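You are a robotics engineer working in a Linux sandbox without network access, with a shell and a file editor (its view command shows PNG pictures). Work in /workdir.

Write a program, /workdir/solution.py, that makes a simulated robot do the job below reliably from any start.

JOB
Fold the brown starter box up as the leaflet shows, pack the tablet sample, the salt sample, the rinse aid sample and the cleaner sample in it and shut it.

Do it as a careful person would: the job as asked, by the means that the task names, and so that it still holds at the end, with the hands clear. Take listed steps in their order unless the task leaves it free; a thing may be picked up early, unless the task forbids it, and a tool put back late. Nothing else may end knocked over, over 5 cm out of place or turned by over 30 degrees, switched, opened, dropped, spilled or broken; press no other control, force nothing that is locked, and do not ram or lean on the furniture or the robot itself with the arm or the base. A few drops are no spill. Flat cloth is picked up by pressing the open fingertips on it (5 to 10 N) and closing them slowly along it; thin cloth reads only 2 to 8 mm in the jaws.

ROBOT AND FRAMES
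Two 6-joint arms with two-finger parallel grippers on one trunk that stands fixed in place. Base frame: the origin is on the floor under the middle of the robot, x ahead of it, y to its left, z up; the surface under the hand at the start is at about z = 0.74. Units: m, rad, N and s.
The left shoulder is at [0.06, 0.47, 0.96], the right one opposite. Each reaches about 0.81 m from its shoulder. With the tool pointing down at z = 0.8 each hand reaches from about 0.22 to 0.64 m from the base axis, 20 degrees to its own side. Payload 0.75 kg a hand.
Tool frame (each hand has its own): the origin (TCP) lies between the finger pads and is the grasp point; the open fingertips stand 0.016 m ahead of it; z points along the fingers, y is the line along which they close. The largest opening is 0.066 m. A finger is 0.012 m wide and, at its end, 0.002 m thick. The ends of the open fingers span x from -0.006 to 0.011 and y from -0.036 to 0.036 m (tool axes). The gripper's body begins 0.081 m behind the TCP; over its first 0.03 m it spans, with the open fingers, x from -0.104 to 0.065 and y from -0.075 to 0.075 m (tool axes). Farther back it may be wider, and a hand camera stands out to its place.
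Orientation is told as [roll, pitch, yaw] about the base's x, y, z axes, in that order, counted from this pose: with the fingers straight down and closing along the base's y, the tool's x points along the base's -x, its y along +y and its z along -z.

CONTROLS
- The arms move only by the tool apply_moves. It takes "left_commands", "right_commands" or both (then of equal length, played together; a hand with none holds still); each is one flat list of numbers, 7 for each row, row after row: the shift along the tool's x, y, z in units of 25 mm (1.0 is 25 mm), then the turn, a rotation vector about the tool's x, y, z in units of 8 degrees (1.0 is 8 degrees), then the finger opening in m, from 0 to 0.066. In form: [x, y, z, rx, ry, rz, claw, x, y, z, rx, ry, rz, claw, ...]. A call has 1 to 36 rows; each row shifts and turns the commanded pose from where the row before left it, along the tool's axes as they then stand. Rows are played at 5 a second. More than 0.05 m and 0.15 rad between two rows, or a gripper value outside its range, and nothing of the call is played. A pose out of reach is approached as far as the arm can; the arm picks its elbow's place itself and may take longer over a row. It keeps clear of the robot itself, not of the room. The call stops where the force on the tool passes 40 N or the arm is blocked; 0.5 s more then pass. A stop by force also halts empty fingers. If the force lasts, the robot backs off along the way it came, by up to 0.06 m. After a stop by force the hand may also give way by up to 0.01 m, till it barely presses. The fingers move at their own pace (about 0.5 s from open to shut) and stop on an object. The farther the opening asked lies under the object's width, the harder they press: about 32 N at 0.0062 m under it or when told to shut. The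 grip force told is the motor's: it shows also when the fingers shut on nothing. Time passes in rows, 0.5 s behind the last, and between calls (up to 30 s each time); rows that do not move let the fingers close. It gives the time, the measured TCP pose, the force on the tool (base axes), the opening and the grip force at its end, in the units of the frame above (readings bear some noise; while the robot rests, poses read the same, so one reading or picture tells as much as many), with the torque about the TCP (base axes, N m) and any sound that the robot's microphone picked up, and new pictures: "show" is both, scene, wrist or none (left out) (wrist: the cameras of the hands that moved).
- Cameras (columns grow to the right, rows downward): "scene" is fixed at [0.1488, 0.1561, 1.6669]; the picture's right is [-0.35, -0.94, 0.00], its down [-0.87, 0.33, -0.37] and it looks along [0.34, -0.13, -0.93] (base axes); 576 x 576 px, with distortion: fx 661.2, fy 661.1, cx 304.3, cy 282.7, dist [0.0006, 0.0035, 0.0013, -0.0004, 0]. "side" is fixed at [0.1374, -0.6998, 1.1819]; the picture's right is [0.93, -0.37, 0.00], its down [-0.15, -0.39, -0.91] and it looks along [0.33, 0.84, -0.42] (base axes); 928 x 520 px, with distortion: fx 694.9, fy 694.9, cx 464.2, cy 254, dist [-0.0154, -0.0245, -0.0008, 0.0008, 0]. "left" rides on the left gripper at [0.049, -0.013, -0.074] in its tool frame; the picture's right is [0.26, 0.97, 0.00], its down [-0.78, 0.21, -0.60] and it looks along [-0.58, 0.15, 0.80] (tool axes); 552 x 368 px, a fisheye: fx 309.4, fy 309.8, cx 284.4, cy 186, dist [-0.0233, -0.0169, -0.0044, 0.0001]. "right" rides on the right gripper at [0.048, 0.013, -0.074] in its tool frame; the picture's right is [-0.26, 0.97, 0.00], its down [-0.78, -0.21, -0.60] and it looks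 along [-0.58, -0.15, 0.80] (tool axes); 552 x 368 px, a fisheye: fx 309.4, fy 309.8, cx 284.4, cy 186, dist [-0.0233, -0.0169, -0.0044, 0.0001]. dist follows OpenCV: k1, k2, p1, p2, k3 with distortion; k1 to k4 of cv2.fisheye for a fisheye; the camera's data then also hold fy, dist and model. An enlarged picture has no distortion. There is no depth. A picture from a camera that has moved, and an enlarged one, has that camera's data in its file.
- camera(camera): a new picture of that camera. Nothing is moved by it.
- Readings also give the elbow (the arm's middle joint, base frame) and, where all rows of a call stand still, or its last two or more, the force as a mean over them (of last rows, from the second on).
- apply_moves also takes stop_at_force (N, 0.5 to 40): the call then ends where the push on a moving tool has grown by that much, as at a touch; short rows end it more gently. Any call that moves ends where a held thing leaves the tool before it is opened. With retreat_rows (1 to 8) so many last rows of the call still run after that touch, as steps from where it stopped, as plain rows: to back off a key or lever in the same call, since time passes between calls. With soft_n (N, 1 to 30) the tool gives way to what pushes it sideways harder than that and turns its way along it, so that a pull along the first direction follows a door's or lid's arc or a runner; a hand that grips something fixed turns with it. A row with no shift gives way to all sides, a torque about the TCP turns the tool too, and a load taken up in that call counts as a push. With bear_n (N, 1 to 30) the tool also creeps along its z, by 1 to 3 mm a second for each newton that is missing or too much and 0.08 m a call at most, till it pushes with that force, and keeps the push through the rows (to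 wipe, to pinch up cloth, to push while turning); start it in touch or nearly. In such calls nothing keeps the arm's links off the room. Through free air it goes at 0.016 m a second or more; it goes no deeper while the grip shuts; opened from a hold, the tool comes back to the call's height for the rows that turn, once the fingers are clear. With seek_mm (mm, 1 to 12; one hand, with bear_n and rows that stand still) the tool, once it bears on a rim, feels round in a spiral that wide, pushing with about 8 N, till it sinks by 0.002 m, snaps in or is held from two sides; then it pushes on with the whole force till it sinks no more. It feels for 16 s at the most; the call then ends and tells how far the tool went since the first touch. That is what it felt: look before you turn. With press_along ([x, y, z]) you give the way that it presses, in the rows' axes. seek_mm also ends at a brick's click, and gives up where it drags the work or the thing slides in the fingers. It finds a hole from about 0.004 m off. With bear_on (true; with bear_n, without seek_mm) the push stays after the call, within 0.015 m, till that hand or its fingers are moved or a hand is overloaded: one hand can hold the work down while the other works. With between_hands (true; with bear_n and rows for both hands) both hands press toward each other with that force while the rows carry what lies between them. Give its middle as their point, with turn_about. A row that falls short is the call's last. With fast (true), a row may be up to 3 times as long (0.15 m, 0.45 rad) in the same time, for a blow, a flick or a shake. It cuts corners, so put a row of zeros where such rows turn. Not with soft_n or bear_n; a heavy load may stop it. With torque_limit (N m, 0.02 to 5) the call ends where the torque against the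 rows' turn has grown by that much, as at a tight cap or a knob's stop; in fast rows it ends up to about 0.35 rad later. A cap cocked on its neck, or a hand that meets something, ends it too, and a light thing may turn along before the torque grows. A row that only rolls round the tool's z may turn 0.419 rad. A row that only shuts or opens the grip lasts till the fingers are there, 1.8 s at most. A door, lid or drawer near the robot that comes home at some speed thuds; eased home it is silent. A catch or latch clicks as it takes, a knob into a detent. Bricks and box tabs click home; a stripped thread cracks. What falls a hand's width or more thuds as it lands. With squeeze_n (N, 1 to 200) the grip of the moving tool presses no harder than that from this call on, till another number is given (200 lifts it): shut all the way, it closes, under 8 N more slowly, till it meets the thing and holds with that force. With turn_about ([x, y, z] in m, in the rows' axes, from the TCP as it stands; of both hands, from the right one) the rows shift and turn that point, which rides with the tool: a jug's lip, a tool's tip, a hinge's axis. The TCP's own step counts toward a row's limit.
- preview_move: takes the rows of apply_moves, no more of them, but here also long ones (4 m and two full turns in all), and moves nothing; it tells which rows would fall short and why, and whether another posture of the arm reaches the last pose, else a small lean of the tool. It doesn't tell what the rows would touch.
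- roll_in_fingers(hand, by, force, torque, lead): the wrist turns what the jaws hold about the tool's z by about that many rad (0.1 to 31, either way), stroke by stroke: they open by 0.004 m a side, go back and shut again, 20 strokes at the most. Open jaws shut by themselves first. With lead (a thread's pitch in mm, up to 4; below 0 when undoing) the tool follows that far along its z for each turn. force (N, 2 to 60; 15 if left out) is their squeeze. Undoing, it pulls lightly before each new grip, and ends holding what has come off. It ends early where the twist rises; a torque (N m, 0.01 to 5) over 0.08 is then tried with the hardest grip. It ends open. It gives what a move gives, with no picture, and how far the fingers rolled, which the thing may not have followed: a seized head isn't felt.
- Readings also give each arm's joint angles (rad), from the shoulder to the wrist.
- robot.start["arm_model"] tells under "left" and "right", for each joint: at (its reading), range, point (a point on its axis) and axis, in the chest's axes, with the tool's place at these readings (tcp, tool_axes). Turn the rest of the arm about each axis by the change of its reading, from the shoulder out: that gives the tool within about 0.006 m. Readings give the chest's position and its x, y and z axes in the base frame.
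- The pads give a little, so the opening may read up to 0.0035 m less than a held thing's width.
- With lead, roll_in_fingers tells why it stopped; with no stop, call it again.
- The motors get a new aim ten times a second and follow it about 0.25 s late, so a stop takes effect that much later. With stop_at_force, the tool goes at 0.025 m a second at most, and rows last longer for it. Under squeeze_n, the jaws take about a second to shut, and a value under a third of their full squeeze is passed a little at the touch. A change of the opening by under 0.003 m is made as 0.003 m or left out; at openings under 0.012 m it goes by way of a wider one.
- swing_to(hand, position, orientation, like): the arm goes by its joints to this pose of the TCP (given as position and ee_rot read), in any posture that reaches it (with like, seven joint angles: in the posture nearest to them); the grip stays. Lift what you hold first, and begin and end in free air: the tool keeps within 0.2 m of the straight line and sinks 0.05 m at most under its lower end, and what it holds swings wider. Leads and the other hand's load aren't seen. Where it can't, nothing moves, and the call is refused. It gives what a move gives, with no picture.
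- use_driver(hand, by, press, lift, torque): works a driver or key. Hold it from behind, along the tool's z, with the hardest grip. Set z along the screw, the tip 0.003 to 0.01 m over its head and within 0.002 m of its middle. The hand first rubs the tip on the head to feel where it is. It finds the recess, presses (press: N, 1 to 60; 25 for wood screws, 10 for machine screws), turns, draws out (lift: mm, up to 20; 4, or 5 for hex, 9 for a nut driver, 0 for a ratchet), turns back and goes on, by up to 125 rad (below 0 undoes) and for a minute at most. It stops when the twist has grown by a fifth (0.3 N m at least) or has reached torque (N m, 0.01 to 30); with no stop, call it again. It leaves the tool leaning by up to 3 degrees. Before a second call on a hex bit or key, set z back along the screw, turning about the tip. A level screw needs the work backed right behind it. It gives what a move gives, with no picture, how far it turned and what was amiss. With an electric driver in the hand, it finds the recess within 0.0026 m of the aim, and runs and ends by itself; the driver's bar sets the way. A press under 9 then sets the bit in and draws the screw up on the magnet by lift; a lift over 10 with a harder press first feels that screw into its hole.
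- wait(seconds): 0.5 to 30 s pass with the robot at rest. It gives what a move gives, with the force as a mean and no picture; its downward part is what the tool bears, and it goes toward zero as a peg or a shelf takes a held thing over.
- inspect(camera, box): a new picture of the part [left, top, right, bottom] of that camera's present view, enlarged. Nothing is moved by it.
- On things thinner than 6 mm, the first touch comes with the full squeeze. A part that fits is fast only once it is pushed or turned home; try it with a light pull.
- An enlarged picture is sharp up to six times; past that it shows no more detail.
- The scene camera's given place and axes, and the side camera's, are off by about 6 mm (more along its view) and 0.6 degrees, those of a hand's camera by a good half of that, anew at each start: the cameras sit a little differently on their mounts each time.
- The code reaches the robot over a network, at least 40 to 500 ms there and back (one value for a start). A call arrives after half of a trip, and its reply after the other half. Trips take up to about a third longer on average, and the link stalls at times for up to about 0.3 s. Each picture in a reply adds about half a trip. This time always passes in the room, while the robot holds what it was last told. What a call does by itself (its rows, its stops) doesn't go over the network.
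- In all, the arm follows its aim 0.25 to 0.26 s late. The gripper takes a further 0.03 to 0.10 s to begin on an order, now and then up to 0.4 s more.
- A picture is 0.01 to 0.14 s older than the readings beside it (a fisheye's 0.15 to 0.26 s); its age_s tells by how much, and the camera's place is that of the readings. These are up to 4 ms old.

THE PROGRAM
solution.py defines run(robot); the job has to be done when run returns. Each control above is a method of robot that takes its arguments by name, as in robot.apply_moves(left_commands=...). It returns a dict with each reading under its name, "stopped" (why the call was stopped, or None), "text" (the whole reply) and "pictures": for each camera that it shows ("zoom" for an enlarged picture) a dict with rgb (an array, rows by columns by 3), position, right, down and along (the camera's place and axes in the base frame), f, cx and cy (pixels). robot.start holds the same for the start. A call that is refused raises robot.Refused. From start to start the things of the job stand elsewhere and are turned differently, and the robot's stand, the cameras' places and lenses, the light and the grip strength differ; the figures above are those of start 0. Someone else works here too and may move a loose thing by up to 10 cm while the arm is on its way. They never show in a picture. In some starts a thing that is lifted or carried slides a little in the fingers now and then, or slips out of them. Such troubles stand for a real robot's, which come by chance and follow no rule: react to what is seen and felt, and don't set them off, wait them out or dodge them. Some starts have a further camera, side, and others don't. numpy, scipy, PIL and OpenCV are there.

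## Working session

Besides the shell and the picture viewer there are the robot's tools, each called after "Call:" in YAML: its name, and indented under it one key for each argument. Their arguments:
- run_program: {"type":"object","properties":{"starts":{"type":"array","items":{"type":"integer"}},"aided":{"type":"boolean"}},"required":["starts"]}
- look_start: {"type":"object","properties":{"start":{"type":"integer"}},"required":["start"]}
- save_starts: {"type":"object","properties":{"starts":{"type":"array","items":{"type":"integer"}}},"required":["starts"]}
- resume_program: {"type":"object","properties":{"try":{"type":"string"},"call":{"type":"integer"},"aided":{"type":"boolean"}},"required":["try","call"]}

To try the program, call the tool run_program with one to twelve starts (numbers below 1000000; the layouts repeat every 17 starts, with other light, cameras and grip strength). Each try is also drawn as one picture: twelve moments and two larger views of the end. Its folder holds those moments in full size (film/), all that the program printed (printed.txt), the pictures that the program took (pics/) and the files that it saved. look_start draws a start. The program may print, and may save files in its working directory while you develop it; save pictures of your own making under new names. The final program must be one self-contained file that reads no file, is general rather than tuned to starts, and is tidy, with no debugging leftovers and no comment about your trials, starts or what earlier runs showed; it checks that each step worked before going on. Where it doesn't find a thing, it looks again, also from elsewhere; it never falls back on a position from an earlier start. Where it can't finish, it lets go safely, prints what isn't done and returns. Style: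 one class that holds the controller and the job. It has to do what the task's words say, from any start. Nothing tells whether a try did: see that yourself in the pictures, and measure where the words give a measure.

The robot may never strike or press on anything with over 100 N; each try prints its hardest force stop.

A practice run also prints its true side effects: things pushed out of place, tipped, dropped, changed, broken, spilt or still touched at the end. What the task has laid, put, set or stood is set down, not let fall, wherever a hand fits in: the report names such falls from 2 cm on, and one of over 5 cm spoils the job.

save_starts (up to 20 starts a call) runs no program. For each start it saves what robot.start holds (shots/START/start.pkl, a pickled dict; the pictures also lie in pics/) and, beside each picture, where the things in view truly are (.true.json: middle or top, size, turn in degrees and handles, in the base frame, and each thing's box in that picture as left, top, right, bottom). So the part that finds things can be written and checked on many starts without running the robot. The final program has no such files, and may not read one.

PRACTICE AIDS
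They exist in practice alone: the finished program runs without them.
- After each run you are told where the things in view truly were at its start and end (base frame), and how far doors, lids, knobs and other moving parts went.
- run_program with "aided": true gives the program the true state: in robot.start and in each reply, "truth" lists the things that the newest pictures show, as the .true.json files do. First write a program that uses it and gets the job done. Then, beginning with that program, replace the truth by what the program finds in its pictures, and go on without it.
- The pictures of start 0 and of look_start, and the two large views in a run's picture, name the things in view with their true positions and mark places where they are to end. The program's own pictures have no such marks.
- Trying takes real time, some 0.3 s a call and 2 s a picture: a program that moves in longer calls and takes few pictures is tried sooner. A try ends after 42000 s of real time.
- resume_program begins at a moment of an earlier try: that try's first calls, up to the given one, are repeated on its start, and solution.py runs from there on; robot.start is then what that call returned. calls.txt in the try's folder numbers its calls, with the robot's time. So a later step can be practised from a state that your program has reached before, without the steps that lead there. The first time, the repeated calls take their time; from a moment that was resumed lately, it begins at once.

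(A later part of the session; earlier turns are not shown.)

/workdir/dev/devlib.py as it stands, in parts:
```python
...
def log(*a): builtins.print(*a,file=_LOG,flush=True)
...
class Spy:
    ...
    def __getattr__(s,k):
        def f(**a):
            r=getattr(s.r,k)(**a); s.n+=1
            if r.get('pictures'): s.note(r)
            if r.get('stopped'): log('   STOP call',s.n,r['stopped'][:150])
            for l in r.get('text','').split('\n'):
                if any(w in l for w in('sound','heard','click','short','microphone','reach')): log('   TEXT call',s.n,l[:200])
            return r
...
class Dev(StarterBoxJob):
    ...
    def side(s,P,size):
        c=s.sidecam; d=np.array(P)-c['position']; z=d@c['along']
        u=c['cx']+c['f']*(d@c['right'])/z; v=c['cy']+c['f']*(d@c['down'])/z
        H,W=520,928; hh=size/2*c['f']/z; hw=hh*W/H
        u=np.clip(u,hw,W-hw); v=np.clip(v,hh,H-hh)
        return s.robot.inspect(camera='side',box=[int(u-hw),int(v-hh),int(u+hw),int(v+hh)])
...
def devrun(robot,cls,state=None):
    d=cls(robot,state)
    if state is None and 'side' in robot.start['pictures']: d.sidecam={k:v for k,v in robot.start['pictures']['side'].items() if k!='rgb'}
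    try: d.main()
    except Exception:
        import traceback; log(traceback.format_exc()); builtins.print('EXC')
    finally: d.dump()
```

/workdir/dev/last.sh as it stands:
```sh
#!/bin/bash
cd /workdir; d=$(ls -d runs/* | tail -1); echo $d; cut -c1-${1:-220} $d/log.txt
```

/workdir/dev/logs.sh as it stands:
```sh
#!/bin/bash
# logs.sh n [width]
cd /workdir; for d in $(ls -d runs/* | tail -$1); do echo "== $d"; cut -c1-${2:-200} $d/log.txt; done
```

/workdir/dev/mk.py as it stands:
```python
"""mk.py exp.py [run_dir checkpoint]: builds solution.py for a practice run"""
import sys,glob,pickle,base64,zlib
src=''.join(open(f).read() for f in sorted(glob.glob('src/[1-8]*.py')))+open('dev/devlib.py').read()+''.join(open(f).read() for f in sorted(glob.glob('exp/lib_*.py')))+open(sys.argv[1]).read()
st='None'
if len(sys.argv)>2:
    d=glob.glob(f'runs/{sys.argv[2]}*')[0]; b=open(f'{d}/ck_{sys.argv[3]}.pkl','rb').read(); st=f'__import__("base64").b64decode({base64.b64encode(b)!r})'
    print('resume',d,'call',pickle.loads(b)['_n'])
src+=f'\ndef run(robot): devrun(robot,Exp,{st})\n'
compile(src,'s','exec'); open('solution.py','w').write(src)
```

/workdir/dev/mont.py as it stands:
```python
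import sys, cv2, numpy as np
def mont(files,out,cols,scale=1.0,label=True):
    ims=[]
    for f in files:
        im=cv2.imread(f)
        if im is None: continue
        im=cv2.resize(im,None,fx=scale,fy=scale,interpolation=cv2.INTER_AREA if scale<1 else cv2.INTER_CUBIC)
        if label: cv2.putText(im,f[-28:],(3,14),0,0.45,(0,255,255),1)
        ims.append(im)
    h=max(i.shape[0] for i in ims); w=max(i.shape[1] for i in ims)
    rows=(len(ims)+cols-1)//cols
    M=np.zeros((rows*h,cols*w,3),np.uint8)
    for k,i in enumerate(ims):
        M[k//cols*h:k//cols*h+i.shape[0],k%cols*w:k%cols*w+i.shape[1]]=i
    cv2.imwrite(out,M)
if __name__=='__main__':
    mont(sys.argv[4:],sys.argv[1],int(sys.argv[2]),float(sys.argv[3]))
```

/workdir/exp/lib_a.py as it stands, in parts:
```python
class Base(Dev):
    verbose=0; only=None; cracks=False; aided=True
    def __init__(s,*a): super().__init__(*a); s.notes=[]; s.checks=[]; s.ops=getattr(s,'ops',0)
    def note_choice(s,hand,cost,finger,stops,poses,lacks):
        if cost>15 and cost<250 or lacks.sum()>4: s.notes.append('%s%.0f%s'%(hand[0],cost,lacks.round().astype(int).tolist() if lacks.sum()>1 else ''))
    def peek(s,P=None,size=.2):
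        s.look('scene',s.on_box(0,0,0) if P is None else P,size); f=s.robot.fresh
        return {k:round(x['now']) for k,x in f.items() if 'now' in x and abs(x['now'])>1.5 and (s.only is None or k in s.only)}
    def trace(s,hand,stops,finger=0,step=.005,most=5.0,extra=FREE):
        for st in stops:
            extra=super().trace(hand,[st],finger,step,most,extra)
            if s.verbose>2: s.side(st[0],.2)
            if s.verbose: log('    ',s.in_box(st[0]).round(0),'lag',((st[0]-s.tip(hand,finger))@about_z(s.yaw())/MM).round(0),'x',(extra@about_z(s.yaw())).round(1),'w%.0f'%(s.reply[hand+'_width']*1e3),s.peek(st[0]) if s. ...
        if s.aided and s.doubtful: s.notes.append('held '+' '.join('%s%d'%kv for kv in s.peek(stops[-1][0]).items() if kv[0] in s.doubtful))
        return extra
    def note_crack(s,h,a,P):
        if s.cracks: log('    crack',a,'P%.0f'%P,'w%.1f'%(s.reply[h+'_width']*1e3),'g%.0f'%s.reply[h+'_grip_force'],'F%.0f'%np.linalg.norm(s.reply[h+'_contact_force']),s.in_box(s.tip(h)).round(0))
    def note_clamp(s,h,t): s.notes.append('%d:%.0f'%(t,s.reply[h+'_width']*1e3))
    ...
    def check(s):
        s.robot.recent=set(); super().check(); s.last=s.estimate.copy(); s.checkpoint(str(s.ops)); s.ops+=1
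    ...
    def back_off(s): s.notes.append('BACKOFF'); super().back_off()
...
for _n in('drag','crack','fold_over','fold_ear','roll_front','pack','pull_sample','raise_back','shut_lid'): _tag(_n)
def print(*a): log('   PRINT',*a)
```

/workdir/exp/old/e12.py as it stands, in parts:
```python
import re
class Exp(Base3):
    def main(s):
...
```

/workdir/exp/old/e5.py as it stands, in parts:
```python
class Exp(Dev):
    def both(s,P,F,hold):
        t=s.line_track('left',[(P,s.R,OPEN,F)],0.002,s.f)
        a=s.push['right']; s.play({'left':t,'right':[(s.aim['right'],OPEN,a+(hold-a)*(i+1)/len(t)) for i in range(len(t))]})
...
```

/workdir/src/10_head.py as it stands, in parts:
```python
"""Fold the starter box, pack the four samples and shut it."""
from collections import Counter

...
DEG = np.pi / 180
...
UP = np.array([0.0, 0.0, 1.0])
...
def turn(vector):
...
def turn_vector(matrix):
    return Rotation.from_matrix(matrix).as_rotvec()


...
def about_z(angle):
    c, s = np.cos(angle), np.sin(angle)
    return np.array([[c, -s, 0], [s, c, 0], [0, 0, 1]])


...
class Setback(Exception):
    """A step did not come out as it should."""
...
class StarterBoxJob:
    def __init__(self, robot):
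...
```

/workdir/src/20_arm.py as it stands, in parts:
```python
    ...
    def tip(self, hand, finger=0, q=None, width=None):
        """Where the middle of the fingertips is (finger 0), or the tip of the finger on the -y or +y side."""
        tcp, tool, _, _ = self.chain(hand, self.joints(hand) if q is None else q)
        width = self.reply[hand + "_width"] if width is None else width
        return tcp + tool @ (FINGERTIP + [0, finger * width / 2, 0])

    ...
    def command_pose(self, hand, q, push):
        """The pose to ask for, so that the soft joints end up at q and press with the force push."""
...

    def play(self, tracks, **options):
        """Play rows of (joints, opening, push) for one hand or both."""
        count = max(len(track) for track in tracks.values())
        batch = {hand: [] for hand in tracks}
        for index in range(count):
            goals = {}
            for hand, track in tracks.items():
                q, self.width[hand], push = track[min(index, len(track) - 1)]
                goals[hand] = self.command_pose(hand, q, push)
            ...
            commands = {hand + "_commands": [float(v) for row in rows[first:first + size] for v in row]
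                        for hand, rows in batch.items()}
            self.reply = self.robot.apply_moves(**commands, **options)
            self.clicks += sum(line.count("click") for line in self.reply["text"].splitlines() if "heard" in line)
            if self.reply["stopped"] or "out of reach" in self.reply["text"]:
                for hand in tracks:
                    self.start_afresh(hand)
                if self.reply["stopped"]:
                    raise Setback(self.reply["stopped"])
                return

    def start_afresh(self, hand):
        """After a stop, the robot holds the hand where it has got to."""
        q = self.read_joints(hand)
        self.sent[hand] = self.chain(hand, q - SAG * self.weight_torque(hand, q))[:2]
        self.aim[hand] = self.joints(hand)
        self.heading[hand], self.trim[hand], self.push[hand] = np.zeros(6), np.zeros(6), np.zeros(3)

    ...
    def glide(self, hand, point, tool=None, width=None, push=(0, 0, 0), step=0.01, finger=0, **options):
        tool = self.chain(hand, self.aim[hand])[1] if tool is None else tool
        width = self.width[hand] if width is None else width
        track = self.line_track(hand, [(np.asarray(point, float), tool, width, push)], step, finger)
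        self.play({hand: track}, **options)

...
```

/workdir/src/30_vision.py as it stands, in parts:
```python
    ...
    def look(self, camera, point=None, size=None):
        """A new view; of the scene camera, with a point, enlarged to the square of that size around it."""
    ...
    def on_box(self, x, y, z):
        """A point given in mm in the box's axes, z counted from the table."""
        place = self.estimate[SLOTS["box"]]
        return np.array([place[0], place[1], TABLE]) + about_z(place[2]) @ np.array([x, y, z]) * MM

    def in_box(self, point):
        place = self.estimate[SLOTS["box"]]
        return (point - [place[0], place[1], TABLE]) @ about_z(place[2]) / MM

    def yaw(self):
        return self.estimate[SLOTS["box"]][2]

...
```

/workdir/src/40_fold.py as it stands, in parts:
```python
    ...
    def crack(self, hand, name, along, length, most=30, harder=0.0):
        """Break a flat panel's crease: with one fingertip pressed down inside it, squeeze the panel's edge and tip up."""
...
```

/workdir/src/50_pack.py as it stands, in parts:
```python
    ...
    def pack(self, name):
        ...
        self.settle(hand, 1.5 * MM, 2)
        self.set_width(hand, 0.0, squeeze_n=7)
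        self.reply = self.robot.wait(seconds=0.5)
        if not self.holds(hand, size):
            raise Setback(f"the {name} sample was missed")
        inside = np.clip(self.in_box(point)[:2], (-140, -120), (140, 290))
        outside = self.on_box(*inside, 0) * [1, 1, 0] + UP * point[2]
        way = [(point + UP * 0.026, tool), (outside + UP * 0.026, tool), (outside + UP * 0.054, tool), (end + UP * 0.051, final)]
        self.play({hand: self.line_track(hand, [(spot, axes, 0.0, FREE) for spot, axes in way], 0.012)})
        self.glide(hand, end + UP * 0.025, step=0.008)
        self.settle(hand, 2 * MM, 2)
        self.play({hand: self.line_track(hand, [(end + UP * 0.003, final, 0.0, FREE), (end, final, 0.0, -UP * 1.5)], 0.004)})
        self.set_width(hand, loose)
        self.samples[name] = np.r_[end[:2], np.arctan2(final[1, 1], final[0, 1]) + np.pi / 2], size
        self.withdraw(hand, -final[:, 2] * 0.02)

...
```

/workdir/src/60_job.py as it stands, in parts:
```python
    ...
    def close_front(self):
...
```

```bash
cd /workdir; dev/logs.sh 2
```

```text
== runs/057_start3
 0 c61 t80 cal |  =>   
 1 c84 t116 drag |  =>  @357,1,-180 d[12, -6, 0]
 2 c99 t139 drag |  =>  @349,5,-180 d[4, -2, 0]
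 3 c124 t176 crack side- |  => side-3 @344,4,-179 d[-5, -1, 1]
 4 c150 t217 crack side- |  => side-16 @331,1,-175 d[-13, -3, 4]
 5 c166 t248 drag |  =>  @344,4,-178 d[-1, -3, 2]
 6 c203 t306 fold_over side- | held ear--16 side-142 rear--16 => side-87 ear--12 rear--12  
 7 c219 t337 drag |  =>  @390,-26,-180 d[-5, 2, 0]
 8 c247 t379 crack side+ |  => side+16 @395,-28,180 d[5, -2, 0]
   TEXT call 255 left hand out of reach, approached as far as the arm can: row 9 (row 9: the arm would meet the robot's body; short by 0.012 m and 0.0 rad)
 9 c281 t440 fold_over side+ | l30[0, 12, 0, 0] held side+135 => side+81 @398,-28,179 d[3, 0, -1]
10 c313 t497 fold_ear ear- | held ear-133 side-84 rear--12 => side-80 ear-77  
11 c347 t556 fold_ear ear+ | held ear+136 side+76 => side+75 ear+80  
12 c381 t612 fold_ear rear- | held rear-133 side-79 ear-77 => rear-77  
13 c414 t675 fold_ear rear+ | l16[0, 0, 3, 0] held rear+142 side+75 ear+79 => rear+83  
14 c438 t708 crack inner |  =>  @402,-32,179 d[-1, -5, 0]
15 c465 t752 crack inner | l23 => top8 inner6 @403,-39,179 d[1, -7, 0]
16 c496 t806 fold_over front | held inner14 top18 front83 => front46 @405,-36,179 d[2, 3, 0]
   STOP call 513 stopped in row 2 (left hand): the force on the tool passed its limit at 40 N (the readings are from after the stop); the commanded pose is now the mea
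   PRINT rolling the front wall over: stopped in row 2 (left hand): the force on the tool passed its limit at 40 N (the readings are from after the stop); the commanded pose is now the measured one
17 c530 t858 roll_front | BACKOFF => front52 top26 inner19 side+81 side-83 ear-82  
   STOP call 552 stopped in row 3 (left hand): the held thing left the tool; the commanded pose is now the measured one
   PRINT rolling the front wall over: stopped in row 3 (left hand): the held thing left the tool; the commanded pose is now the measured one
18 c569 t917 roll_front | held inner80 top66 front88 ear-89 ear+89 side-87 side+87 -12:30 BACKOFF => top38 inner50 side-87 ear-85 @398,-20,-179 d[-5, 17, 2]
   STOP call 583 stopped in row 3 (left hand): the force on the tool passed its limit at 40 N (the readings are from after the stop); the commanded pose is now the mea
   PRINT rolling the front wall over: stopped in row 3 (left hand): the force on the tool passed its limit at 40 N (the readings are from after the stop); the commanded pose is now the measured one
19 c599 t963 roll_front | BACKOFF => front42 top43 ear-83  
20 c649 t1036 roll_front | held inner82 front23 top78 ear+98 ear-98 side+81 side-87 -12:30 -12:25 -12:0 -16:0 -20:0 -24:0 -28:0 -12:0 0:0 -12:0 -20:0 -28:0 => front30 top33 inner40 ear-77 @400,-19,-17
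21 c678 t1081 fold_over front | held inner50 top43 front41 => front41 top43 inner50 side-82  
22 c727 t1153 roll_front | held inner82 front23 top78 ear+98 ear-99 side+81 side-87 -12:30 -12:25 -12:0 -16:0 -20:0 -24:0 -28:0 -12:0 0:0 -12:0 -20:0 -28:0 => front29 top34 inner42 side-84 @404,-17,-1
Traceback (most recent call last):
  File "solution.py", line 1693, in devrun
    try: d.main()
         ~~~~~~^^
  File "solution.py", line 1736, in main
    if s.angle('wing+')<12 and s.angle('wing-')<12: s.fold_tray()
                                                    ~~~~~~~~~~~^^
  File "solution.py", line 1594, in fold_tray
    self.persist("rolling the front wall over",
    ~~~~~~~~~~~~^^^^^^^^^^^^^^^^^^^^^^^^^^^^^^^
  File "solution.py", line 1503, in persist
    raise Unfinished(what)
<run_path>.Unfinished: rolling the front wall over

== runs/057_start5
 0 c61 t88 cal |  =>   
 1 c84 t125 drag |  =>  @355,-109,-1 d[10, -5, -1]
 2 c107 t166 crack side+ |  => side+5 @351,-109,-1 d[-4, 0, 0]
 3 c132 t207 crack side+ |  => side+20 @346,-107,-3 d[-5, 2, -2]
 4 c169 t270 fold_over side+ | held side+142 ear+-17 rear+-17 => side+87 ear+-14 rear+-14  
 5 c189 t307 drag |  =>  @390,-108,-1 d[-5, -4, -1]
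 6 c216 t358 crack side- |  => side-17 @397,-108,-1 d[7, 0, 0]
   TEXT call 224 right hand out of reach, approached as far as the arm can: row 9 (row 9: the arm would meet the robot's body; short by 0.004 m and 0.0 rad)
 7 c250 t422 fold_over side- | r20[0, 5, 0, 0] l68[0, 0, 0, 27] held side-144 ear--20 rear--20 => side-87 ear--13 rear--13 @400,-106,0 d[3, 2, 1]
 8 c282 t483 fold_ear ear+ | held ear+130 side+76 rear+-14 => side+76 ear+76  
   STOP call 296 stopped in row 7 (right hand): the held thing left the tool; the commanded pose is now the measured one
   PRINT turning the ears in: stopped in row 7 (right hand): the held thing left the tool; the commanded pose is now the measured one
 9 c311 t538 fold_ear ear- | BACKOFF => side-82 ear-67 @395,-95,-4 d[-6, 13, -4]
   TEXT call 326 left hand out of reach, approached as far as the arm can: row 7 (row 7: joint 2 at its end (1 is at the shoulder); short by 0.005 m and 0.052 rad)
   TEXT call 327 left hand out of reach, approached as far as the arm can: row 2 (row 2: joint 2 at its end (1 is at the shoulder); short by 0.005 m and 0.035 rad)
   STOP call 331 stopped in row 6 (left hand): the force on the tool passed its limit at 40 N (the readings are from after the stop); the commanded pose is now the mea
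   PRINT turning the ears in: stopped in row 6 (left hand): the force on the tool passed its limit at 40 N (the readings are from after the stop); the commanded pose is now the measured one
10 c346 t601 fold_ear rear+ | l106 held rear+135 side+81 ear+76 BACKOFF => side+81 rear+78 @392,-87,2 d[-3, 8, 6]
11 c368 t638 drag |  =>  @397,-101,0 d[2, 3, 0]
12 c402 t699 fold_ear rear- | held rear-137 side-71 ear-67 => side-70 rear-80  
13 c429 t746 crack inner |  => top7 inner6 @399,-96,0 d[1, 3, 0]
14 c464 t806 fold_over front | held inner14 top17 front82 => front46 side+79  
   STOP call 487 stopped in row 4 (right hand): the held thing left the tool; the commanded pose is now the measured one
   PRINT rolling the front wall over: stopped in row 4 (right hand): the held thing left the tool; the commanded pose is now the measured one
15 c504 t866 roll_front | held inner51 top96 front88 ear+90 ear-90 side+90 side-90 -12:29 BACKOFF => front52 top54 inner38 side+87 ear+85 side-87 ear-85  
   STOP call 525 stopped in row 2 (right hand): the force on the tool passed its limit at 40 N (the readings are from after the stop); the commanded pose is now the me
   PRINT rolling the front wall over: stopped in row 2 (right hand): the force on the tool passed its limit at 40 N (the readings are from after the stop); the commanded pose is now the measured one
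16 c542 t924 roll_front | BACKOFF => front31 top61 inner29 side+85 ear+77 side-82 ear-73 @404,-94,1 d[3, 2, 1]
17 c592 t999 roll_front | held inner61 front18 top99 ear+100 ear-100 side+86 side-86 -12:30 -12:25 -12:0 -16:0 -20:0 -24:0 -28:0 -12:0 0:0 -12:0 -20:0 -28:0 => front18 top110 inner68 side+81 ear+98 ea
18 c610 t1028 crack inner |  => front5 top124 inner51 side+73 ear+94 side-73 ear-94 @406,-89,1 d[1, 6, 0]
19 c632 t1066 drag |  =>  @403,-96,0 d[8, 8, 0]
   STOP call 648 stopped in row 5 (right hand): the arm was blocked; the commanded pose is now the measured one
   PRINT rolling the front wall over: stopped in row 5 (right hand): the arm was blocked; the commanded pose is now the measured one
20 c663 t1113 fold_over front | BACKOFF => front10 top133 inner49 ear+76 rear+67 ear-69 rear-64 @411,-100,2 d[8, -4, 2]
21 c683 t1149 drag |  =>  @405,-101,1 d[10, 3, 1]
Traceback (most recent call last):
  File "solution.py", line 1693, in devrun
    try: d.main()
         ~~~~~~^^
  File "solution.py", line 1736, in main
    if s.angle('wing+')<12 and s.angle('wing-')<12: s.fold_tray()
                                                    ~~~~~~~~~~~^^
  File "solution.py", line 1594, in fold_tray
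    self.persist("rolling the front wall over",
    ~~~~~~~~~~~~^^^^^^^^^^^^^^^^^^^^^^^^^^^^^^^
  File "solution.py", line 1503, in persist
    raise Unfinished(what)
<run_path>.Unfinished: rolling the front wall over
```

```bash
cd /workdir; sed -n '509,514p' runs/057_start3/calls.txt | cut -c1-250; ls runs/057_start3 | head -40 | tr '\n' ' '; grep -n "" runs/044_start3/log.txt | sed -n 1,22p | cut -c1-200; grep -h "crack\|STATE" runs/02[4-9]*/log.txt runs/030*/log.txt | cut -c1-150 | tail -32
```

```text
509 829.9 s apply_moves
510 831.6 s apply_moves
511 832.8 s apply_moves
512 833.8 s apply_moves
513 834.9 s apply_moves
514 836.8 s apply_moves
calls.txt ck_0.pkl ck_1.pkl ck_10.pkl ck_11.pkl ck_12.pkl ck_13.pkl ck_14.pkl ck_15.pkl ck_16.pkl ck_17.pkl ck_18.pkl ck_19.pkl ck_2.pkl ck_20.pkl ck_21.pkl ck_22.pkl ck_3.pkl ck_4.pkl ck_5.pkl ck_6.pkl ck_7.pkl ck_8.pkl ck_9.pkl film film.png log.txt pics printed.txt solution.py views.pkl 1:  choice left cost 0 lacks [0. 0. 0. 0.] at [  -0. -147.   64.] z [ 0.    0.47 -0.88] q [-31.  27. 109. -42.  37.   3.]
2:  choice right cost 6 lacks [0. 0. 0. 0.] at [ 0. 40.  6.] z [-0.08 -0.64 -0.77] q [  43.   41.  100.   77.   25. -108.]
3:     [ -0. -98.  74.] lag [ 1. -2. -0.] x [ 0.7 -0.9  0.7] w48 {'inner': 2, 'top': 21, 'front': 64, 'side+': 82, 'side-': 74}
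4:     [  0. -78.  77.] lag [-0. -2. -1.] x [ 0.8 -1.2  0.7] w48 {'inner': 2, 'top': 21, 'front': 78, 'side+': 82, 'side-': 74}
5:     [ -0. -62.  78.] lag [-2. -3. -1.] x [ 0.5 -1.4  0.3] w48 {'inner': 4, 'top': 23, 'front': 89, 'side+': 82, 'side-': 74}
6:     [ -0. -49.  72.] lag [-2. -2. -1.] x [ 0.2 -1.3 -0. ] w52 {'inner': 9, 'top': 34, 'front': 91, 'side+': 82, 'side-': 75}
7:     [ -0. -41.  62.] lag [-2. -2. -0.] x [ 0.2 -1.7  0. ] w55 {'top': 52, 'inner': 12, 'front': 92, 'side+': 82, 'side-': 79}
8:     [ -0. -38.  51.] lag [-2.  1.  4.] x [ 0.1 -1.7  1. ] w59 {'top': 82, 'inner': 13, 'front': 85, 'side+': 87, 'side-': 87}
9:     [  0. -39.  43.] lag [-1.  1.  2.] x [ 0.  -1.7  1.7] w59 {'top': 94, 'front': 85, 'inner': 12, 'side+': 90, 'side-': 90}
10:     [  0. -39.  35.] lag [ 0.  2. -1.] x [-0.6 -0.7  0.7] w50 {'top': 92, 'inner': 23, 'front': 85, 'side+': 90, 'side-': 90}
11:     [  0. -39.  27.] lag [3. 2. 1.] x [-0.1 -0.9  1.2] w40 {'top': 97, 'inner': 33, 'front': 88, 'side+': 90, 'side-': 90}
12:     [ -0. -40.  19.] lag [ 4.  1. -5.] x [-0.  -0.7 -0.2] w37 {'top': 97, 'inner': 36, 'front': 88, 'side+': 90, 'side-': 90}
13:     [  0. -42.  13.] lag [ 3.  0. -4.] x [ 0.2 -0.8 -1.1] w37 {'inner': 44, 'top': 98, 'front': 88, 'side+': 90, 'side-': 90}
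14:   held {'inner': 44, 'top': 98, 'front': 88, 'side+': 90, 'side-': 90}
15:    clamp -12 w30.4 g3 [ -3. -61.  18.] 89.6 97.9 51.0
16:   STOP call 563 stopped in row 3 (left hand): the held thing left the tool; the commanded pose is now the measured one
17:    clamp -12 w21.9 g22 [ -4. -64.  18.] 90.6 85.4 75.1
18:    clamp -12 w10.1 g33 [ -5. -66.  20.] 90.5 68.9 111.2
19:    clamp -16 w11.5 g33 [ -2. -69.  22.] 90.6 74.1 106.2
20:   TEXT call 569 heard: click, click
21:    clamp -20 w13.1 g33 [ -1. -69.  23.] 90.6 80.0 100.5
22:   STOP call 574 stopped (left hand): the force on the tool passed its limit at 40 N (the readings are from after the stop); the commanded pose is now the measured one
STATE {'flap': 0.2, 'wing+': 0.0} [0.345, -0.003, 0.742] -178.0
STATE {'front': 0.0, 'top': -0.0, 'inner': -0.0, 'back': -0.0, 'lid': 0.0, 'flap': 0.2, 'side+': 86.7, 'ear+': -13.1, 'rear+': -13.1, 'wing+': 0.0, 'w
STATE {'front': 0.9, 'top': 0.0, 'inner': -0.0, 'back': -0.0, 'lid': 0.0, 'flap': 0.2, 'side+': 87.0, 'ear+': -13.0, 'rear+': 1.8, 'wing+': 0.1, 'side
STATE  t378 {'side+': 87, 'ear+': -13, 'rear+': -13, 'wing-': 20} [0.345, -0.003] -178.0
STATE  t432 {'side+': 87, 'ear+': -13, 'rear+': -13, 'side-': 144, 'ear-': -8, 'rear-': -21, 'wing-': 20} [0.345, 0.0] -177.0
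STATE  t477 {'side+': 87, 'ear+': -13, 'rear+': -13, 'side-': 144, 'ear-': -8, 'rear-': -8, 'wing-': 20} [0.391, 0.025] -179.0
STATE ear- t522 {'side+': 87, 'ear+': -13, 'rear+': -13, 'side-': 85, 'ear-': -8, 'rear-': -8, 'wing-': 20} [0.393, 0.027] -179.0
STATE ear+ t565 {'side+': 87, 'ear+': -2, 'rear+': -13, 'side-': 85, 'ear-': -8, 'rear-': -8, 'wing-': 20} [0.4, 0.024] -180.0
STATE rear- t615 {'front': 1, 'side+': 87, 'ear+': -2, 'rear+': -13, 'side-': 85, 'ear-': -8, 'rear-': 6, 'wing-': 20} [0.401, 0.023] -180.0
STATE rear+ t658 {'side+': 87, 'ear+': -2, 'side-': 85, 'ear-': -8, 'rear-': 6, 'wing-': 20} [0.402, 0.022] -180.0
```

```bash
cd /workdir; python3 - <<'E'
s=open('src/20_arm.py').read()
a=s.index('    def play('); b=s.index('    def start_afresh')
s=s[:a]+'''    def play(self, tracks, carrying=False, **options):
        """Play rows of (joints, opening, push) for one hand or both."""
        count = max(len(track) for track in tracks.values())
        batch, sources = {hand: [] for hand in tracks}, []
        for index in range(count):
            goals = {}
            for hand, track in tracks.items():
                q, self.width[hand], push = track[min(index, len(track) - 1)]
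                goals[hand] = self.command_pose(hand, q, push)
            pieces = 1 + int(max(max(np.linalg.norm(goal[0] - self.sent[hand][0]) / 0.048,
                                     np.linalg.norm(turn_vector(self.sent[hand][1].T @ goal[1])) / 0.145)
                                 for hand, goal in goals.items()))
            sources += [index] * pieces
            for hand, (place, axes) in goals.items():
                shift = (place - self.sent[hand][0]) / pieces
                swing = turn_vector(self.sent[hand][1].T @ axes) / pieces
                for piece in range(pieces):
                    before = self.sent[hand][1] @ turn(swing * piece)
                    batch[hand].append([*(before.T @ shift / 0.025), *(swing / (8 * DEG)), self.width[hand]])
                self.sent[hand] = place, axes
        size = -(-len(sources) // -(-len(sources) // 36))
        for first in range(0, len(sources), size):
            commands = {hand + "_commands": [float(v) for row in rows[first:first + size] for v in row]
                        for hand, rows in batch.items()}
            self.reply = self.robot.apply_moves(**commands, **options)
            self.clicks += sum(line.count("click") for line in self.reply["text"].splitlines() if "heard" in line)
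            stopped = self.reply["stopped"]
            if stopped or "out of reach" in self.reply["text"]:
                for hand in tracks:
                    self.start_afresh(hand)
                if stopped and (carrying or "left the tool" not in stopped):
                    raise Setback(stopped.split(";")[0])
                # Card that leaves the jaws is no mishap: the rest of the rows follow.
                row = re.search(r"row (\\d+)", stopped or "")
                if row and not options.get("again"):
                    index = sources[min(first + int(row.group(1)), len(sources) - 1)]
                    self.play({hand: track[min(index, len(track) - 1):] for hand, track in tracks.items()})
                return

'''.replace(''' and not options.get("again")''','')+s[b:]
s=s.replace('''            raise Setback(self.reply["stopped"])

    def set_width''','''            raise Setback(self.reply["stopped"].split(";")[0])

    def set_width''')
open('src/20_arm.py','w').write(s)
s=open('src/10_head.py').read()
s=s.replace("from collections","import re\nfrom collections")
open('src/10_head.py','w').write(s)
s=open('src/50_pack.py').read()
s=s.replace("for spot, axes in way], 0.012)})","for spot, axes in way], 0.012)}, True)").replace("self.glide(hand, end + UP * 0.025, step=0.008)","self.glide(hand, end + UP * 0.025, step=0.008, carrying=True)")
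open('src/50_pack.py','w').write(s)
s=open('exp/lib_a.py').read()
s=s.replace("'w%.0f'%(s.reply[hand+'_width']*1e3),s.peek","'w%.0f'%(s.reply[hand+'_width']*1e3),'F',np.round(s.reply[hand+'_contact_force']).astype(int),'q',np.degrees(s.aim[hand]).round().astype(int),s.peek")
s=s.replace("        if cost>15","        if s.verbose: log('  choice',hand,'cost %.0f'%cost,'lacks',lacks.round(0),'at',s.in_box(stops[0][0]).round(0),'z',(stops[0][1][:,2]@about_z(s.yaw())).round(2),'q',np.degrees(poses[0][0]).round(0))\n        if cost>15")
s=s.replace("super().__init__(*a); s.notes","super().__init__(*a); s.sidecam=getattr(s,'sidecam',None); s.notes")
open('exp/lib_a.py','w').write(s)
s=open('dev/devlib.py').read()
s=s.replace("log('   STOP call',s.n,r['stopped'][:150])","log('   STOP call',s.n,r['stopped'][:75])").replace("log('   TEXT call',s.n,l[:200])","log('   TEXT call',s.n,l.replace('approached as far as the arm can','')[:130])")
s=s.replace("log(traceback.format_exc())","log(traceback.format_exc()[-500:] if not isinstance(__import__('sys').exc_info()[1],Unfinished) else 'UNFINISHED')")
open('dev/devlib.py','w').write(s)
s=open('exp/lib_a.py').read()
s=s.replace("def print(*a): log('   PRINT',*a)","def print(*a):\n    if 'stopped' not in a[0]: log('   PRINT',*a)")
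open('exp/lib_a.py','w').write(s)
s=open('dev/mk.py').read()
s=s.replace("f'runs/{sys.argv[2]}*'","f'runs/{sys.argv[2]}'+('' if '_' in sys.argv[2] else '*')")
open('dev/mk.py','w').write(s)
E
cat > exp/a.py <<'E'
class Exp(Base):
    def main(s):
        s.verbose=3; s.only=('front','top','inner')
        try: s.close_front()
        except Setback: s.side(s.on_box(0,-30,90),.4); s.look('left'); s.look('right'); s.back_off()
        s.check()
E
python3 dev/mk.py exp/a.py 057_start3 16
```

```text
resume runs/057_start3 call 496
```

Call:
resume_program:
  try: "057_start3"
  call: 496
  aided: true

```text
start 3: the program ran to its end; ended at 861 s after 51 calls; force stops 1, the hardest at 40 N; side effects: none; picture: runs/058_start3/film.png
truly, at the start (base frame, m): brown starter box middle [0.395, -0.025, 0.741], turned 179.0 degrees; tablet sample middle [0.606, -0.083, 0.749], turned 175.0 degrees; brown starter box inside top [0.395, -0.026, 0.743], turned 179.0 degrees; salt sample middle [0.604, 0.042, 0.749], turned -166.0 degrees; rinse aid sample middle [0.677, -0.167, 0.749], turned -104.0 degrees; cleaner sample middle [0.595, -0.258, 0.749], turned 136.0 degrees; brown starter box front wall middle [0.396, 0.07, 0.741], turned to -0.0 degrees (shut 90.0, open 0.0); brown starter box wall top middle [0.396, 0.096, 0.741], turned to -0.0 degrees (shut 90.0, open 0.0); brown starter box right front ear middle [0.282, 0.074, 0.741], turned to -0.0 degrees (shut 90.0, open 0.0); brown starter box lid middle [0.392, -0.208, 0.741], turned to -0.0 degrees (shut 90.0, open 0.0); brown starter box inner wall middle [0.397, 0.121, 0.741], turned to 0.0 degrees (shut 90.0, open 0.0); brown starter box right side middle [0.28, -0.023, 0.741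], turned to 0.0 degrees (shut 90.0, open 0.0); brown starter box lid flap middle [0.391, -0.292, 0.741], turned to 0.0 degrees (shut 90.0, open 0.0); brown starter box right lid wing middle [0.288, -0.209, 0.741], turned to 0.0 degrees (shut 90.0, open 0.0); brown starter box back wall middle [0.393, -0.119, 0.741], turned to -0.0 degrees (shut 90.0, open 0.0); brass hose adapter middle [0.358, 0.212, 0.759], turned -90.0 degrees
truly, at the end (base frame, m): brown starter box middle [0.403, -0.036, 0.742], turned 179.0 degrees; tablet sample middle [0.606, -0.083, 0.749], turned 175.0 degrees; brown starter box inside top [0.403, -0.038, 0.743], turned 179.0 degrees; salt sample middle [0.604, 0.042, 0.749], turned -166.0 degrees; rinse aid sample middle [0.677, -0.167, 0.749], turned -104.0 degrees; cleaner sample middle [0.595, -0.258, 0.749], turned 136.0 degrees; green flow restrictor middle [0.353, 0.33, 0.746], turned -90.0 degrees; inlet valve body middle [0.452, 0.44, 0.765], turned -90.0 degrees; yellow strainer middle [0.348, 0.275, 0.75], turned -90.0 degrees; brown starter box lid flap middle [0.399, -0.304, 0.742], turned to 0.0 degrees (shut 90.0, open 0.0); orange coil middle [0.446, 0.311, 0.755], turned -95.0 degrees; bamboo tray middle [0.423, -0.563, 0.751], turned -90.0 degrees; brown starter box right lid wing middle [0.296, -0.22, 0.742], turned to 0.0 degrees (shut 90.0, open 0.0); brass hose adapter middle [0.358, 0.212, 0.759], turned -90.0 degrees; plunger block middle [0.433, 0.61, 0.748], turned -90.0 degrees; brown starter box lid middle [0.4, -0.219, 0.741], turned to 0.0 degrees (shut 90.0, open 0.0)
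truly, parts that move: brown starter box front wall turns from 90 (shut) to 0 (open) degrees: -0 at the start, -0.1 to 94.2 on the way, 52.7 at the end; brown starter box wall top turns from 90 (shut) to 0 (open) degrees: -0 at the start, -0 to 50.2 on the way, 25.7 at the end; brown starter box right front ear turns from 90 (shut) to 0 (open) degrees: -0 at the start, -4.1 to 136.9 on the way, 80.6 at the end; brown starter box lid turns from 90 (shut) to 0 (open) degrees: -0 at the start, -0.1 to -0 on the way, 0 at the end; brown starter box inner wall turns from 90 (shut) to 0 (open) degrees: 0 at the start, -0.2 to 41.7 on the way, 19.5 at the end; brown starter box right side turns from 90 (shut) to 0 (open) degrees: 0 at the start, 0 to 136.4 on the way, 80.9 at the end; brown starter box lid flap turns from 90 (shut) to 0 (open) degrees: 0 at the start, 0 to 0 on the way, 0 at the end; brown starter box right lid wing turns from 90 (shut) to 0 (open) degrees: 0 at the start, 0 to 0 on the way, 0 at the end
```

```bash
cd /workdir; dev/last.sh 190; ls runs/058*/pics | grep png | tr '\n' ' '
```

```text
runs/058_start3
  choice left cost 2 lacks [0. 0. 0. 0.] at [   0. -146.   65.] z [-0.21  0.46 -0.86] q [-38.  26. 111. -43.  21.  -2.]
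  choice right cost 10 lacks [0. 0. 0. 0.] at [-0. 58.  7.] z [ 0.04 -0.71 -0.71] q [  33.   41.  103.   79.   39. -126.]
     [ -0. -98.  74.] lag [ 0. -0. -0.] x [ 0.3 -0.3  0.1] w48 F [-7  8  3] q [-43  29 103 -32  22 -18] {'inner': 9, 'top': 12, 'front': 65}
     [  0. -78.  77.] lag [ 0. -1. -1.] x [ 0.4 -0.6  0.1] w48 F [-8 10  3] q [-45  31 100 -28  24 -24] {'inner': 9, 'top': 12, 'front': 80}
     [ -0. -62.  78.] lag [-2. -2. -1.] x [-0.  -0.5 -0.3] w48 F [-8 10  3] q [-47  32  97 -25  25 -28] {'inner': 10, 'top': 13, 'front': 91}
     [ -0. -49.  72.] lag [-2. -1. -2.] x [-0.7  0.  -1.2] w50 F [-6 10  7] q [-48  34  94 -24  24 -30] {'inner': 17, 'top': 23, 'front': 94}
     [ -0. -41.  62.] lag [-2. -3. -0.] x [-0.5 -0.8 -0.9] w57 F [-7  9  7] q [-49  37  91 -16  27 -38] {'top': 43, 'inner': 20, 'front': 94}
     [ -0. -38.  51.] lag [-2. -3. -5.] x [-1.4 -0.1 -2.6] w57 F [-9  9 14] q [-50  39  87  -7  31 -46] {'top': 48, 'inner': 30, 'front': 94}
     [  0. -39.  43.] lag [-2. -4. -9.] x [-2.2  0.8 -4.4] w56 F [-14  16  22] q [-52  41  83   0  37 -52] {'top': 47, 'inner': 41, 'front': 93}
   STOP call 527 stopped in row 2 (left hand): the force on the tool passed its limit at 40 
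16 c547 t861 roll_front | BACKOFF => front53 top26 inner20 side+81 side-83 ear-82  
562_zoom.png 563_zoom.png 565_zoom.png 566_zoom.png 568_zoom.png 569_zoom.png 572_zoom.png 573_zoom.png 575_zoom.png 576_zoom.png 578_zoom.png 579_zoom.png 581_zoom.png 582_zoom.png 584_zoom.png 585_left.png 586_right.png 593_zoom.png 597_left.png 602_right.png 
```

```bash
cd /workdir; p=runs/058_start3/pics; python3 dev/mont.py view/a.png 3 0.55 $p/{572,575,578,581,584}_zoom.png $p/586_right.png
```

```text
(no output)
```

View /workdir/view/a.png

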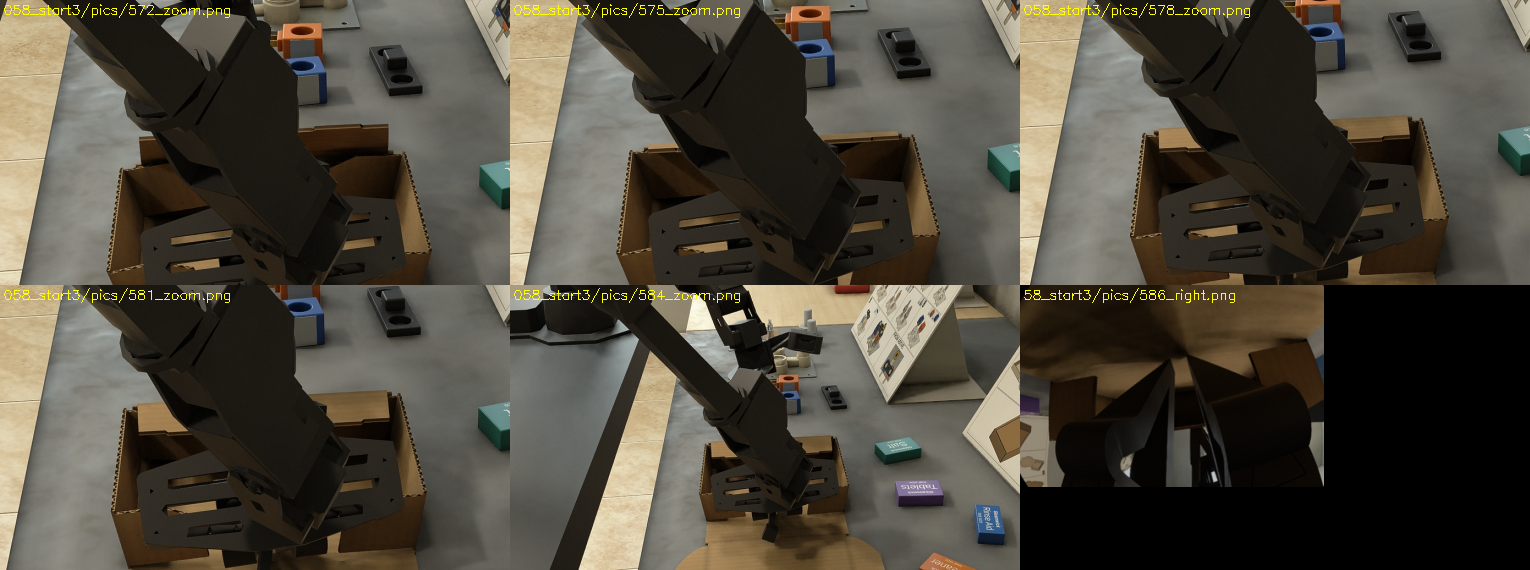

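```bash
cd /workdir; python3 - <<'E'
s=open('exp/lib_a.py').read()
s=s.replace("'F%.0f'%np.linalg.norm(s.reply[h+'_contact_force']),s.in_box(s.tip(h)).round(0))","'F%.0f'%np.linalg.norm(s.reply[h+'_contact_force']),s.in_box(s.tip(h,-1)).round(1),s.in_box(s.tip(h,1)).round(1),s.peek(s.tip(h)),(np.array(s.robot.T['box']['centre'])*1e3).round().astype(int).tolist(),s.robot.T['box']['tilt'])\n        if s.cracks>1: s.side(s.tip(h),.13)")
open('exp/lib_a.py','w').write(s)
E
cat > exp/a.py <<'E'
class Exp(Base):
    def main(s):
        s.verbose=1; s.cracks=2; s.note_crack('left',0,0)
        for k in range(2):
            s.crack('left','side-',-35,.045,harder=k); s.check()
E
python3 dev/mk.py exp/a.py 057_start3 2
```

```text
resume runs/057_start3 call 99
```

Call:
resume_program:
  try: "057_start3"
  call: 99
  aided: true

```text
start 3: the program ran to its end; ended at 209 s after 62 calls; force stops 0; side effects: none; picture: runs/059_start3/film.png
truly, at the start (base frame, m): brown starter box middle [0.395, -0.025, 0.741], turned 179.0 degrees; tablet sample middle [0.606, -0.083, 0.749], turned 175.0 degrees; brown starter box inside top [0.395, -0.026, 0.743], turned 179.0 degrees; salt sample middle [0.604, 0.042, 0.749], turned -166.0 degrees; rinse aid sample middle [0.677, -0.167, 0.749], turned -104.0 degrees; cleaner sample middle [0.595, -0.258, 0.749], turned 136.0 degrees; brown starter box front wall middle [0.396, 0.07, 0.741], turned to -0.0 degrees (shut 90.0, open 0.0); brown starter box wall top middle [0.396, 0.096, 0.741], turned to -0.0 degrees (shut 90.0, open 0.0); brown starter box right front ear middle [0.282, 0.074, 0.741], turned to -0.0 degrees (shut 90.0, open 0.0); brown starter box lid middle [0.392, -0.208, 0.741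], turned to -0.0 degrees (shut 90.0, open 0.0); brown starter box inner wall middle [0.397, 0.121, 0.741], turned to 0.0 degrees (shut 90.0, open 0.0); brown starter box right side middle [0.28, -0.023, 0.741], turned to 0.0 degrees (shut 90.0, open 0.0); brown starter box lid flap middle [0.391, -0.292, 0.741], turned to 0.0 degrees (shut 90.0, open 0.0); brown starter box right lid wing middle [0.288, -0.209, 0.741], turned to 0.0 degrees (shut 90.0, open 0.0); brown starter box back wall middle [0.393, -0.119, 0.741], turned to -0.0 degrees (shut 90.0, open 0.0); brass hose adapter middle [0.358, 0.212, 0.759], turned -90.0 degrees
truly, at the end (base frame, m): brown starter box middle [0.336, 0.003, 0.742], turned -177.0 degrees; tablet sample middle [0.606, -0.083, 0.749], turned 175.0 degrees; brown starter box inside top [0.336, 0.001, 0.743], turned -177.0 degrees; salt sample middle [0.604, 0.042, 0.749], turned -166.0 degrees; rinse aid sample middle [0.677, -0.167, 0.749], turned -104.0 degrees; cleaner sample middle [0.595, -0.258, 0.749], turned 136.0 degrees; green flow restrictor middle [0.353, 0.33, 0.746], turned -90.0 degrees; inlet valve body middle [0.452, 0.44, 0.765], turned -90.0 degrees; yellow strainer middle [0.348, 0.275, 0.75], turned -90.0 degrees; brown starter box lid flap middle [0.349, -0.265, 0.742], turned to 0.0 degrees (shut 90.0, open 0.0); orange coil middle [0.446, 0.311, 0.755], turned -95.0 degrees; bamboo tray middle [0.423, -0.563, 0.751], turned -90.0 degrees; brass hose adapter middle [0.358, 0.212, 0.759], turned -90.0 degrees; plunger block middle [0.433, 0.61, 0.748], turned -90.0 degrees; blue coil middle [0.446, 0.229, 0.755], turned -83.0 degrees; brown starter box right lid wing middle [0.241, -0.188, 0.742], turned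 to 0.0 degrees (shut 90.0, open 0.0)
truly, parts that move: brown starter box front wall turns from 90 (shut) to 0 (open) degrees: -0 at the start, -0 to -0 on the way, 0 at the end; brown starter box wall top turns from 90 (shut) to 0 (open) degrees: -0 at the start, -0 to 0.1 on the way, 0.1 at the end; brown starter box right front ear turns from 90 (shut) to 0 (open) degrees: -0 at the start, -0 to -0 on the way, 0 at the end; brown starter box lid turns from 90 (shut) to 0 (open) degrees: -0 at the start, -0 to -0 on the way, 0 at the end; brown starter box inner wall turns from 90 (shut) to 0 (open) degrees: 0 at the start, 0 to 0 on the way, -0 at the end; brown starter box right side turns from 90 (shut) to 0 (open) degrees: 0 at the start, 0 to 0 on the way, 0 at the end; brown starter box lid flap turns from 90 (shut) to 0 (open) degrees: 0 at the start, 0 to 0 on the way, 0 at the end; brown starter box right lid wing turns from 90 (shut) to 0 (open) degrees: 0 at the start, 0 to 0 on the way, 0 at the end
```

```bash
cd /workdir; dev/last.sh 190; ls runs/059*/pics | grep png | tr '\n' ' '
```

```text
runs/059_start3
    crack 0 P0 w0.0 g25 F8 [  49.  -425.   211.2] [  49.  -425.   211.2] {} [349, 5, 742] 0
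  choice left cost 1 lacks [0. 0. 0. 0.] at [-77. -35.   4.] z [ 0.    0.1  -0.99] q [-46.  59.  51.  -5.  66.  46.]
    crack 0 P16 w56.1 g8 F31 [-79.5 -38.3   1.8] [-135.6  -38.2    1.7] {'side-': 4} [346, 5, 741] 0
    crack 6 P14 w55.9 g7 F26 [-79.5 -38.    1.8] [-135.2  -38.1    7.4] {'side-': 11} [346, 5, 741] 0
    crack 12 P14 w46.0 g0 F26 [-79.6 -38.1   1.9] [-124.8  -38.8   10.1] {} [346, 5, 741] 0
 2 c131 t175 crack side- |  =>  @343,4,-179 d[-6, -1, 1]
  choice left cost 0 lacks [0. 0. 0. 0.] at [-77. -35.   4.] z [-0.    0.07 -1.  ] q [-47.  59.  51.  -3.  67.  43.]
    crack 0 P17 w52.7 g7 F33 [-82.9 -38.4   1.3] [-135.6  -38.7    1.3] {'side-': 3} [340, 4, 741] 0
    crack 6 P15 w52.4 g8 F28 [-82.6 -38.6   1.6] [-134.8  -39.     6.4] {'side-': 10} [340, 4, 741] 0
    crack 12 P14 w52.2 g7 F27 [-82.2 -38.7   2. ] [-133.5  -39.6   11.6] {'side-': 16} [340, 4, 741] 0
    crack 18 P15 w43.5 g0 F25 [-82.6 -39.    1.9] [-124.4  -40.7   13.8] {'side-': 3} [340, 4, 741] 0
 3 c161 t209 crack side- |  => side-3 @336,3,-177 d[-7, -1, 2]
122_zoom.png 123_zoom.png 124_zoom.png 136_zoom.png 137_zoom.png 139_zoom.png 140_zoom.png 142_zoom.png 143_zoom.png 148_zoom.png 151_left.png 157_right.png 167_zoom.png 168_zoom.png 170_zoom.png 171_zoom.png 173_zoom.png 174_zoom.png 177_zoom.png 178_zoom.png 182_zoom.png 186_left.png 190_right.png 
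```

```bash
cd /workdir; p=runs/059_start3/pics; python3 dev/mont.py view/a.png 3 0.55 $p/{137,140,143,168,171,174}_zoom.png
```

```text
(no output)
```

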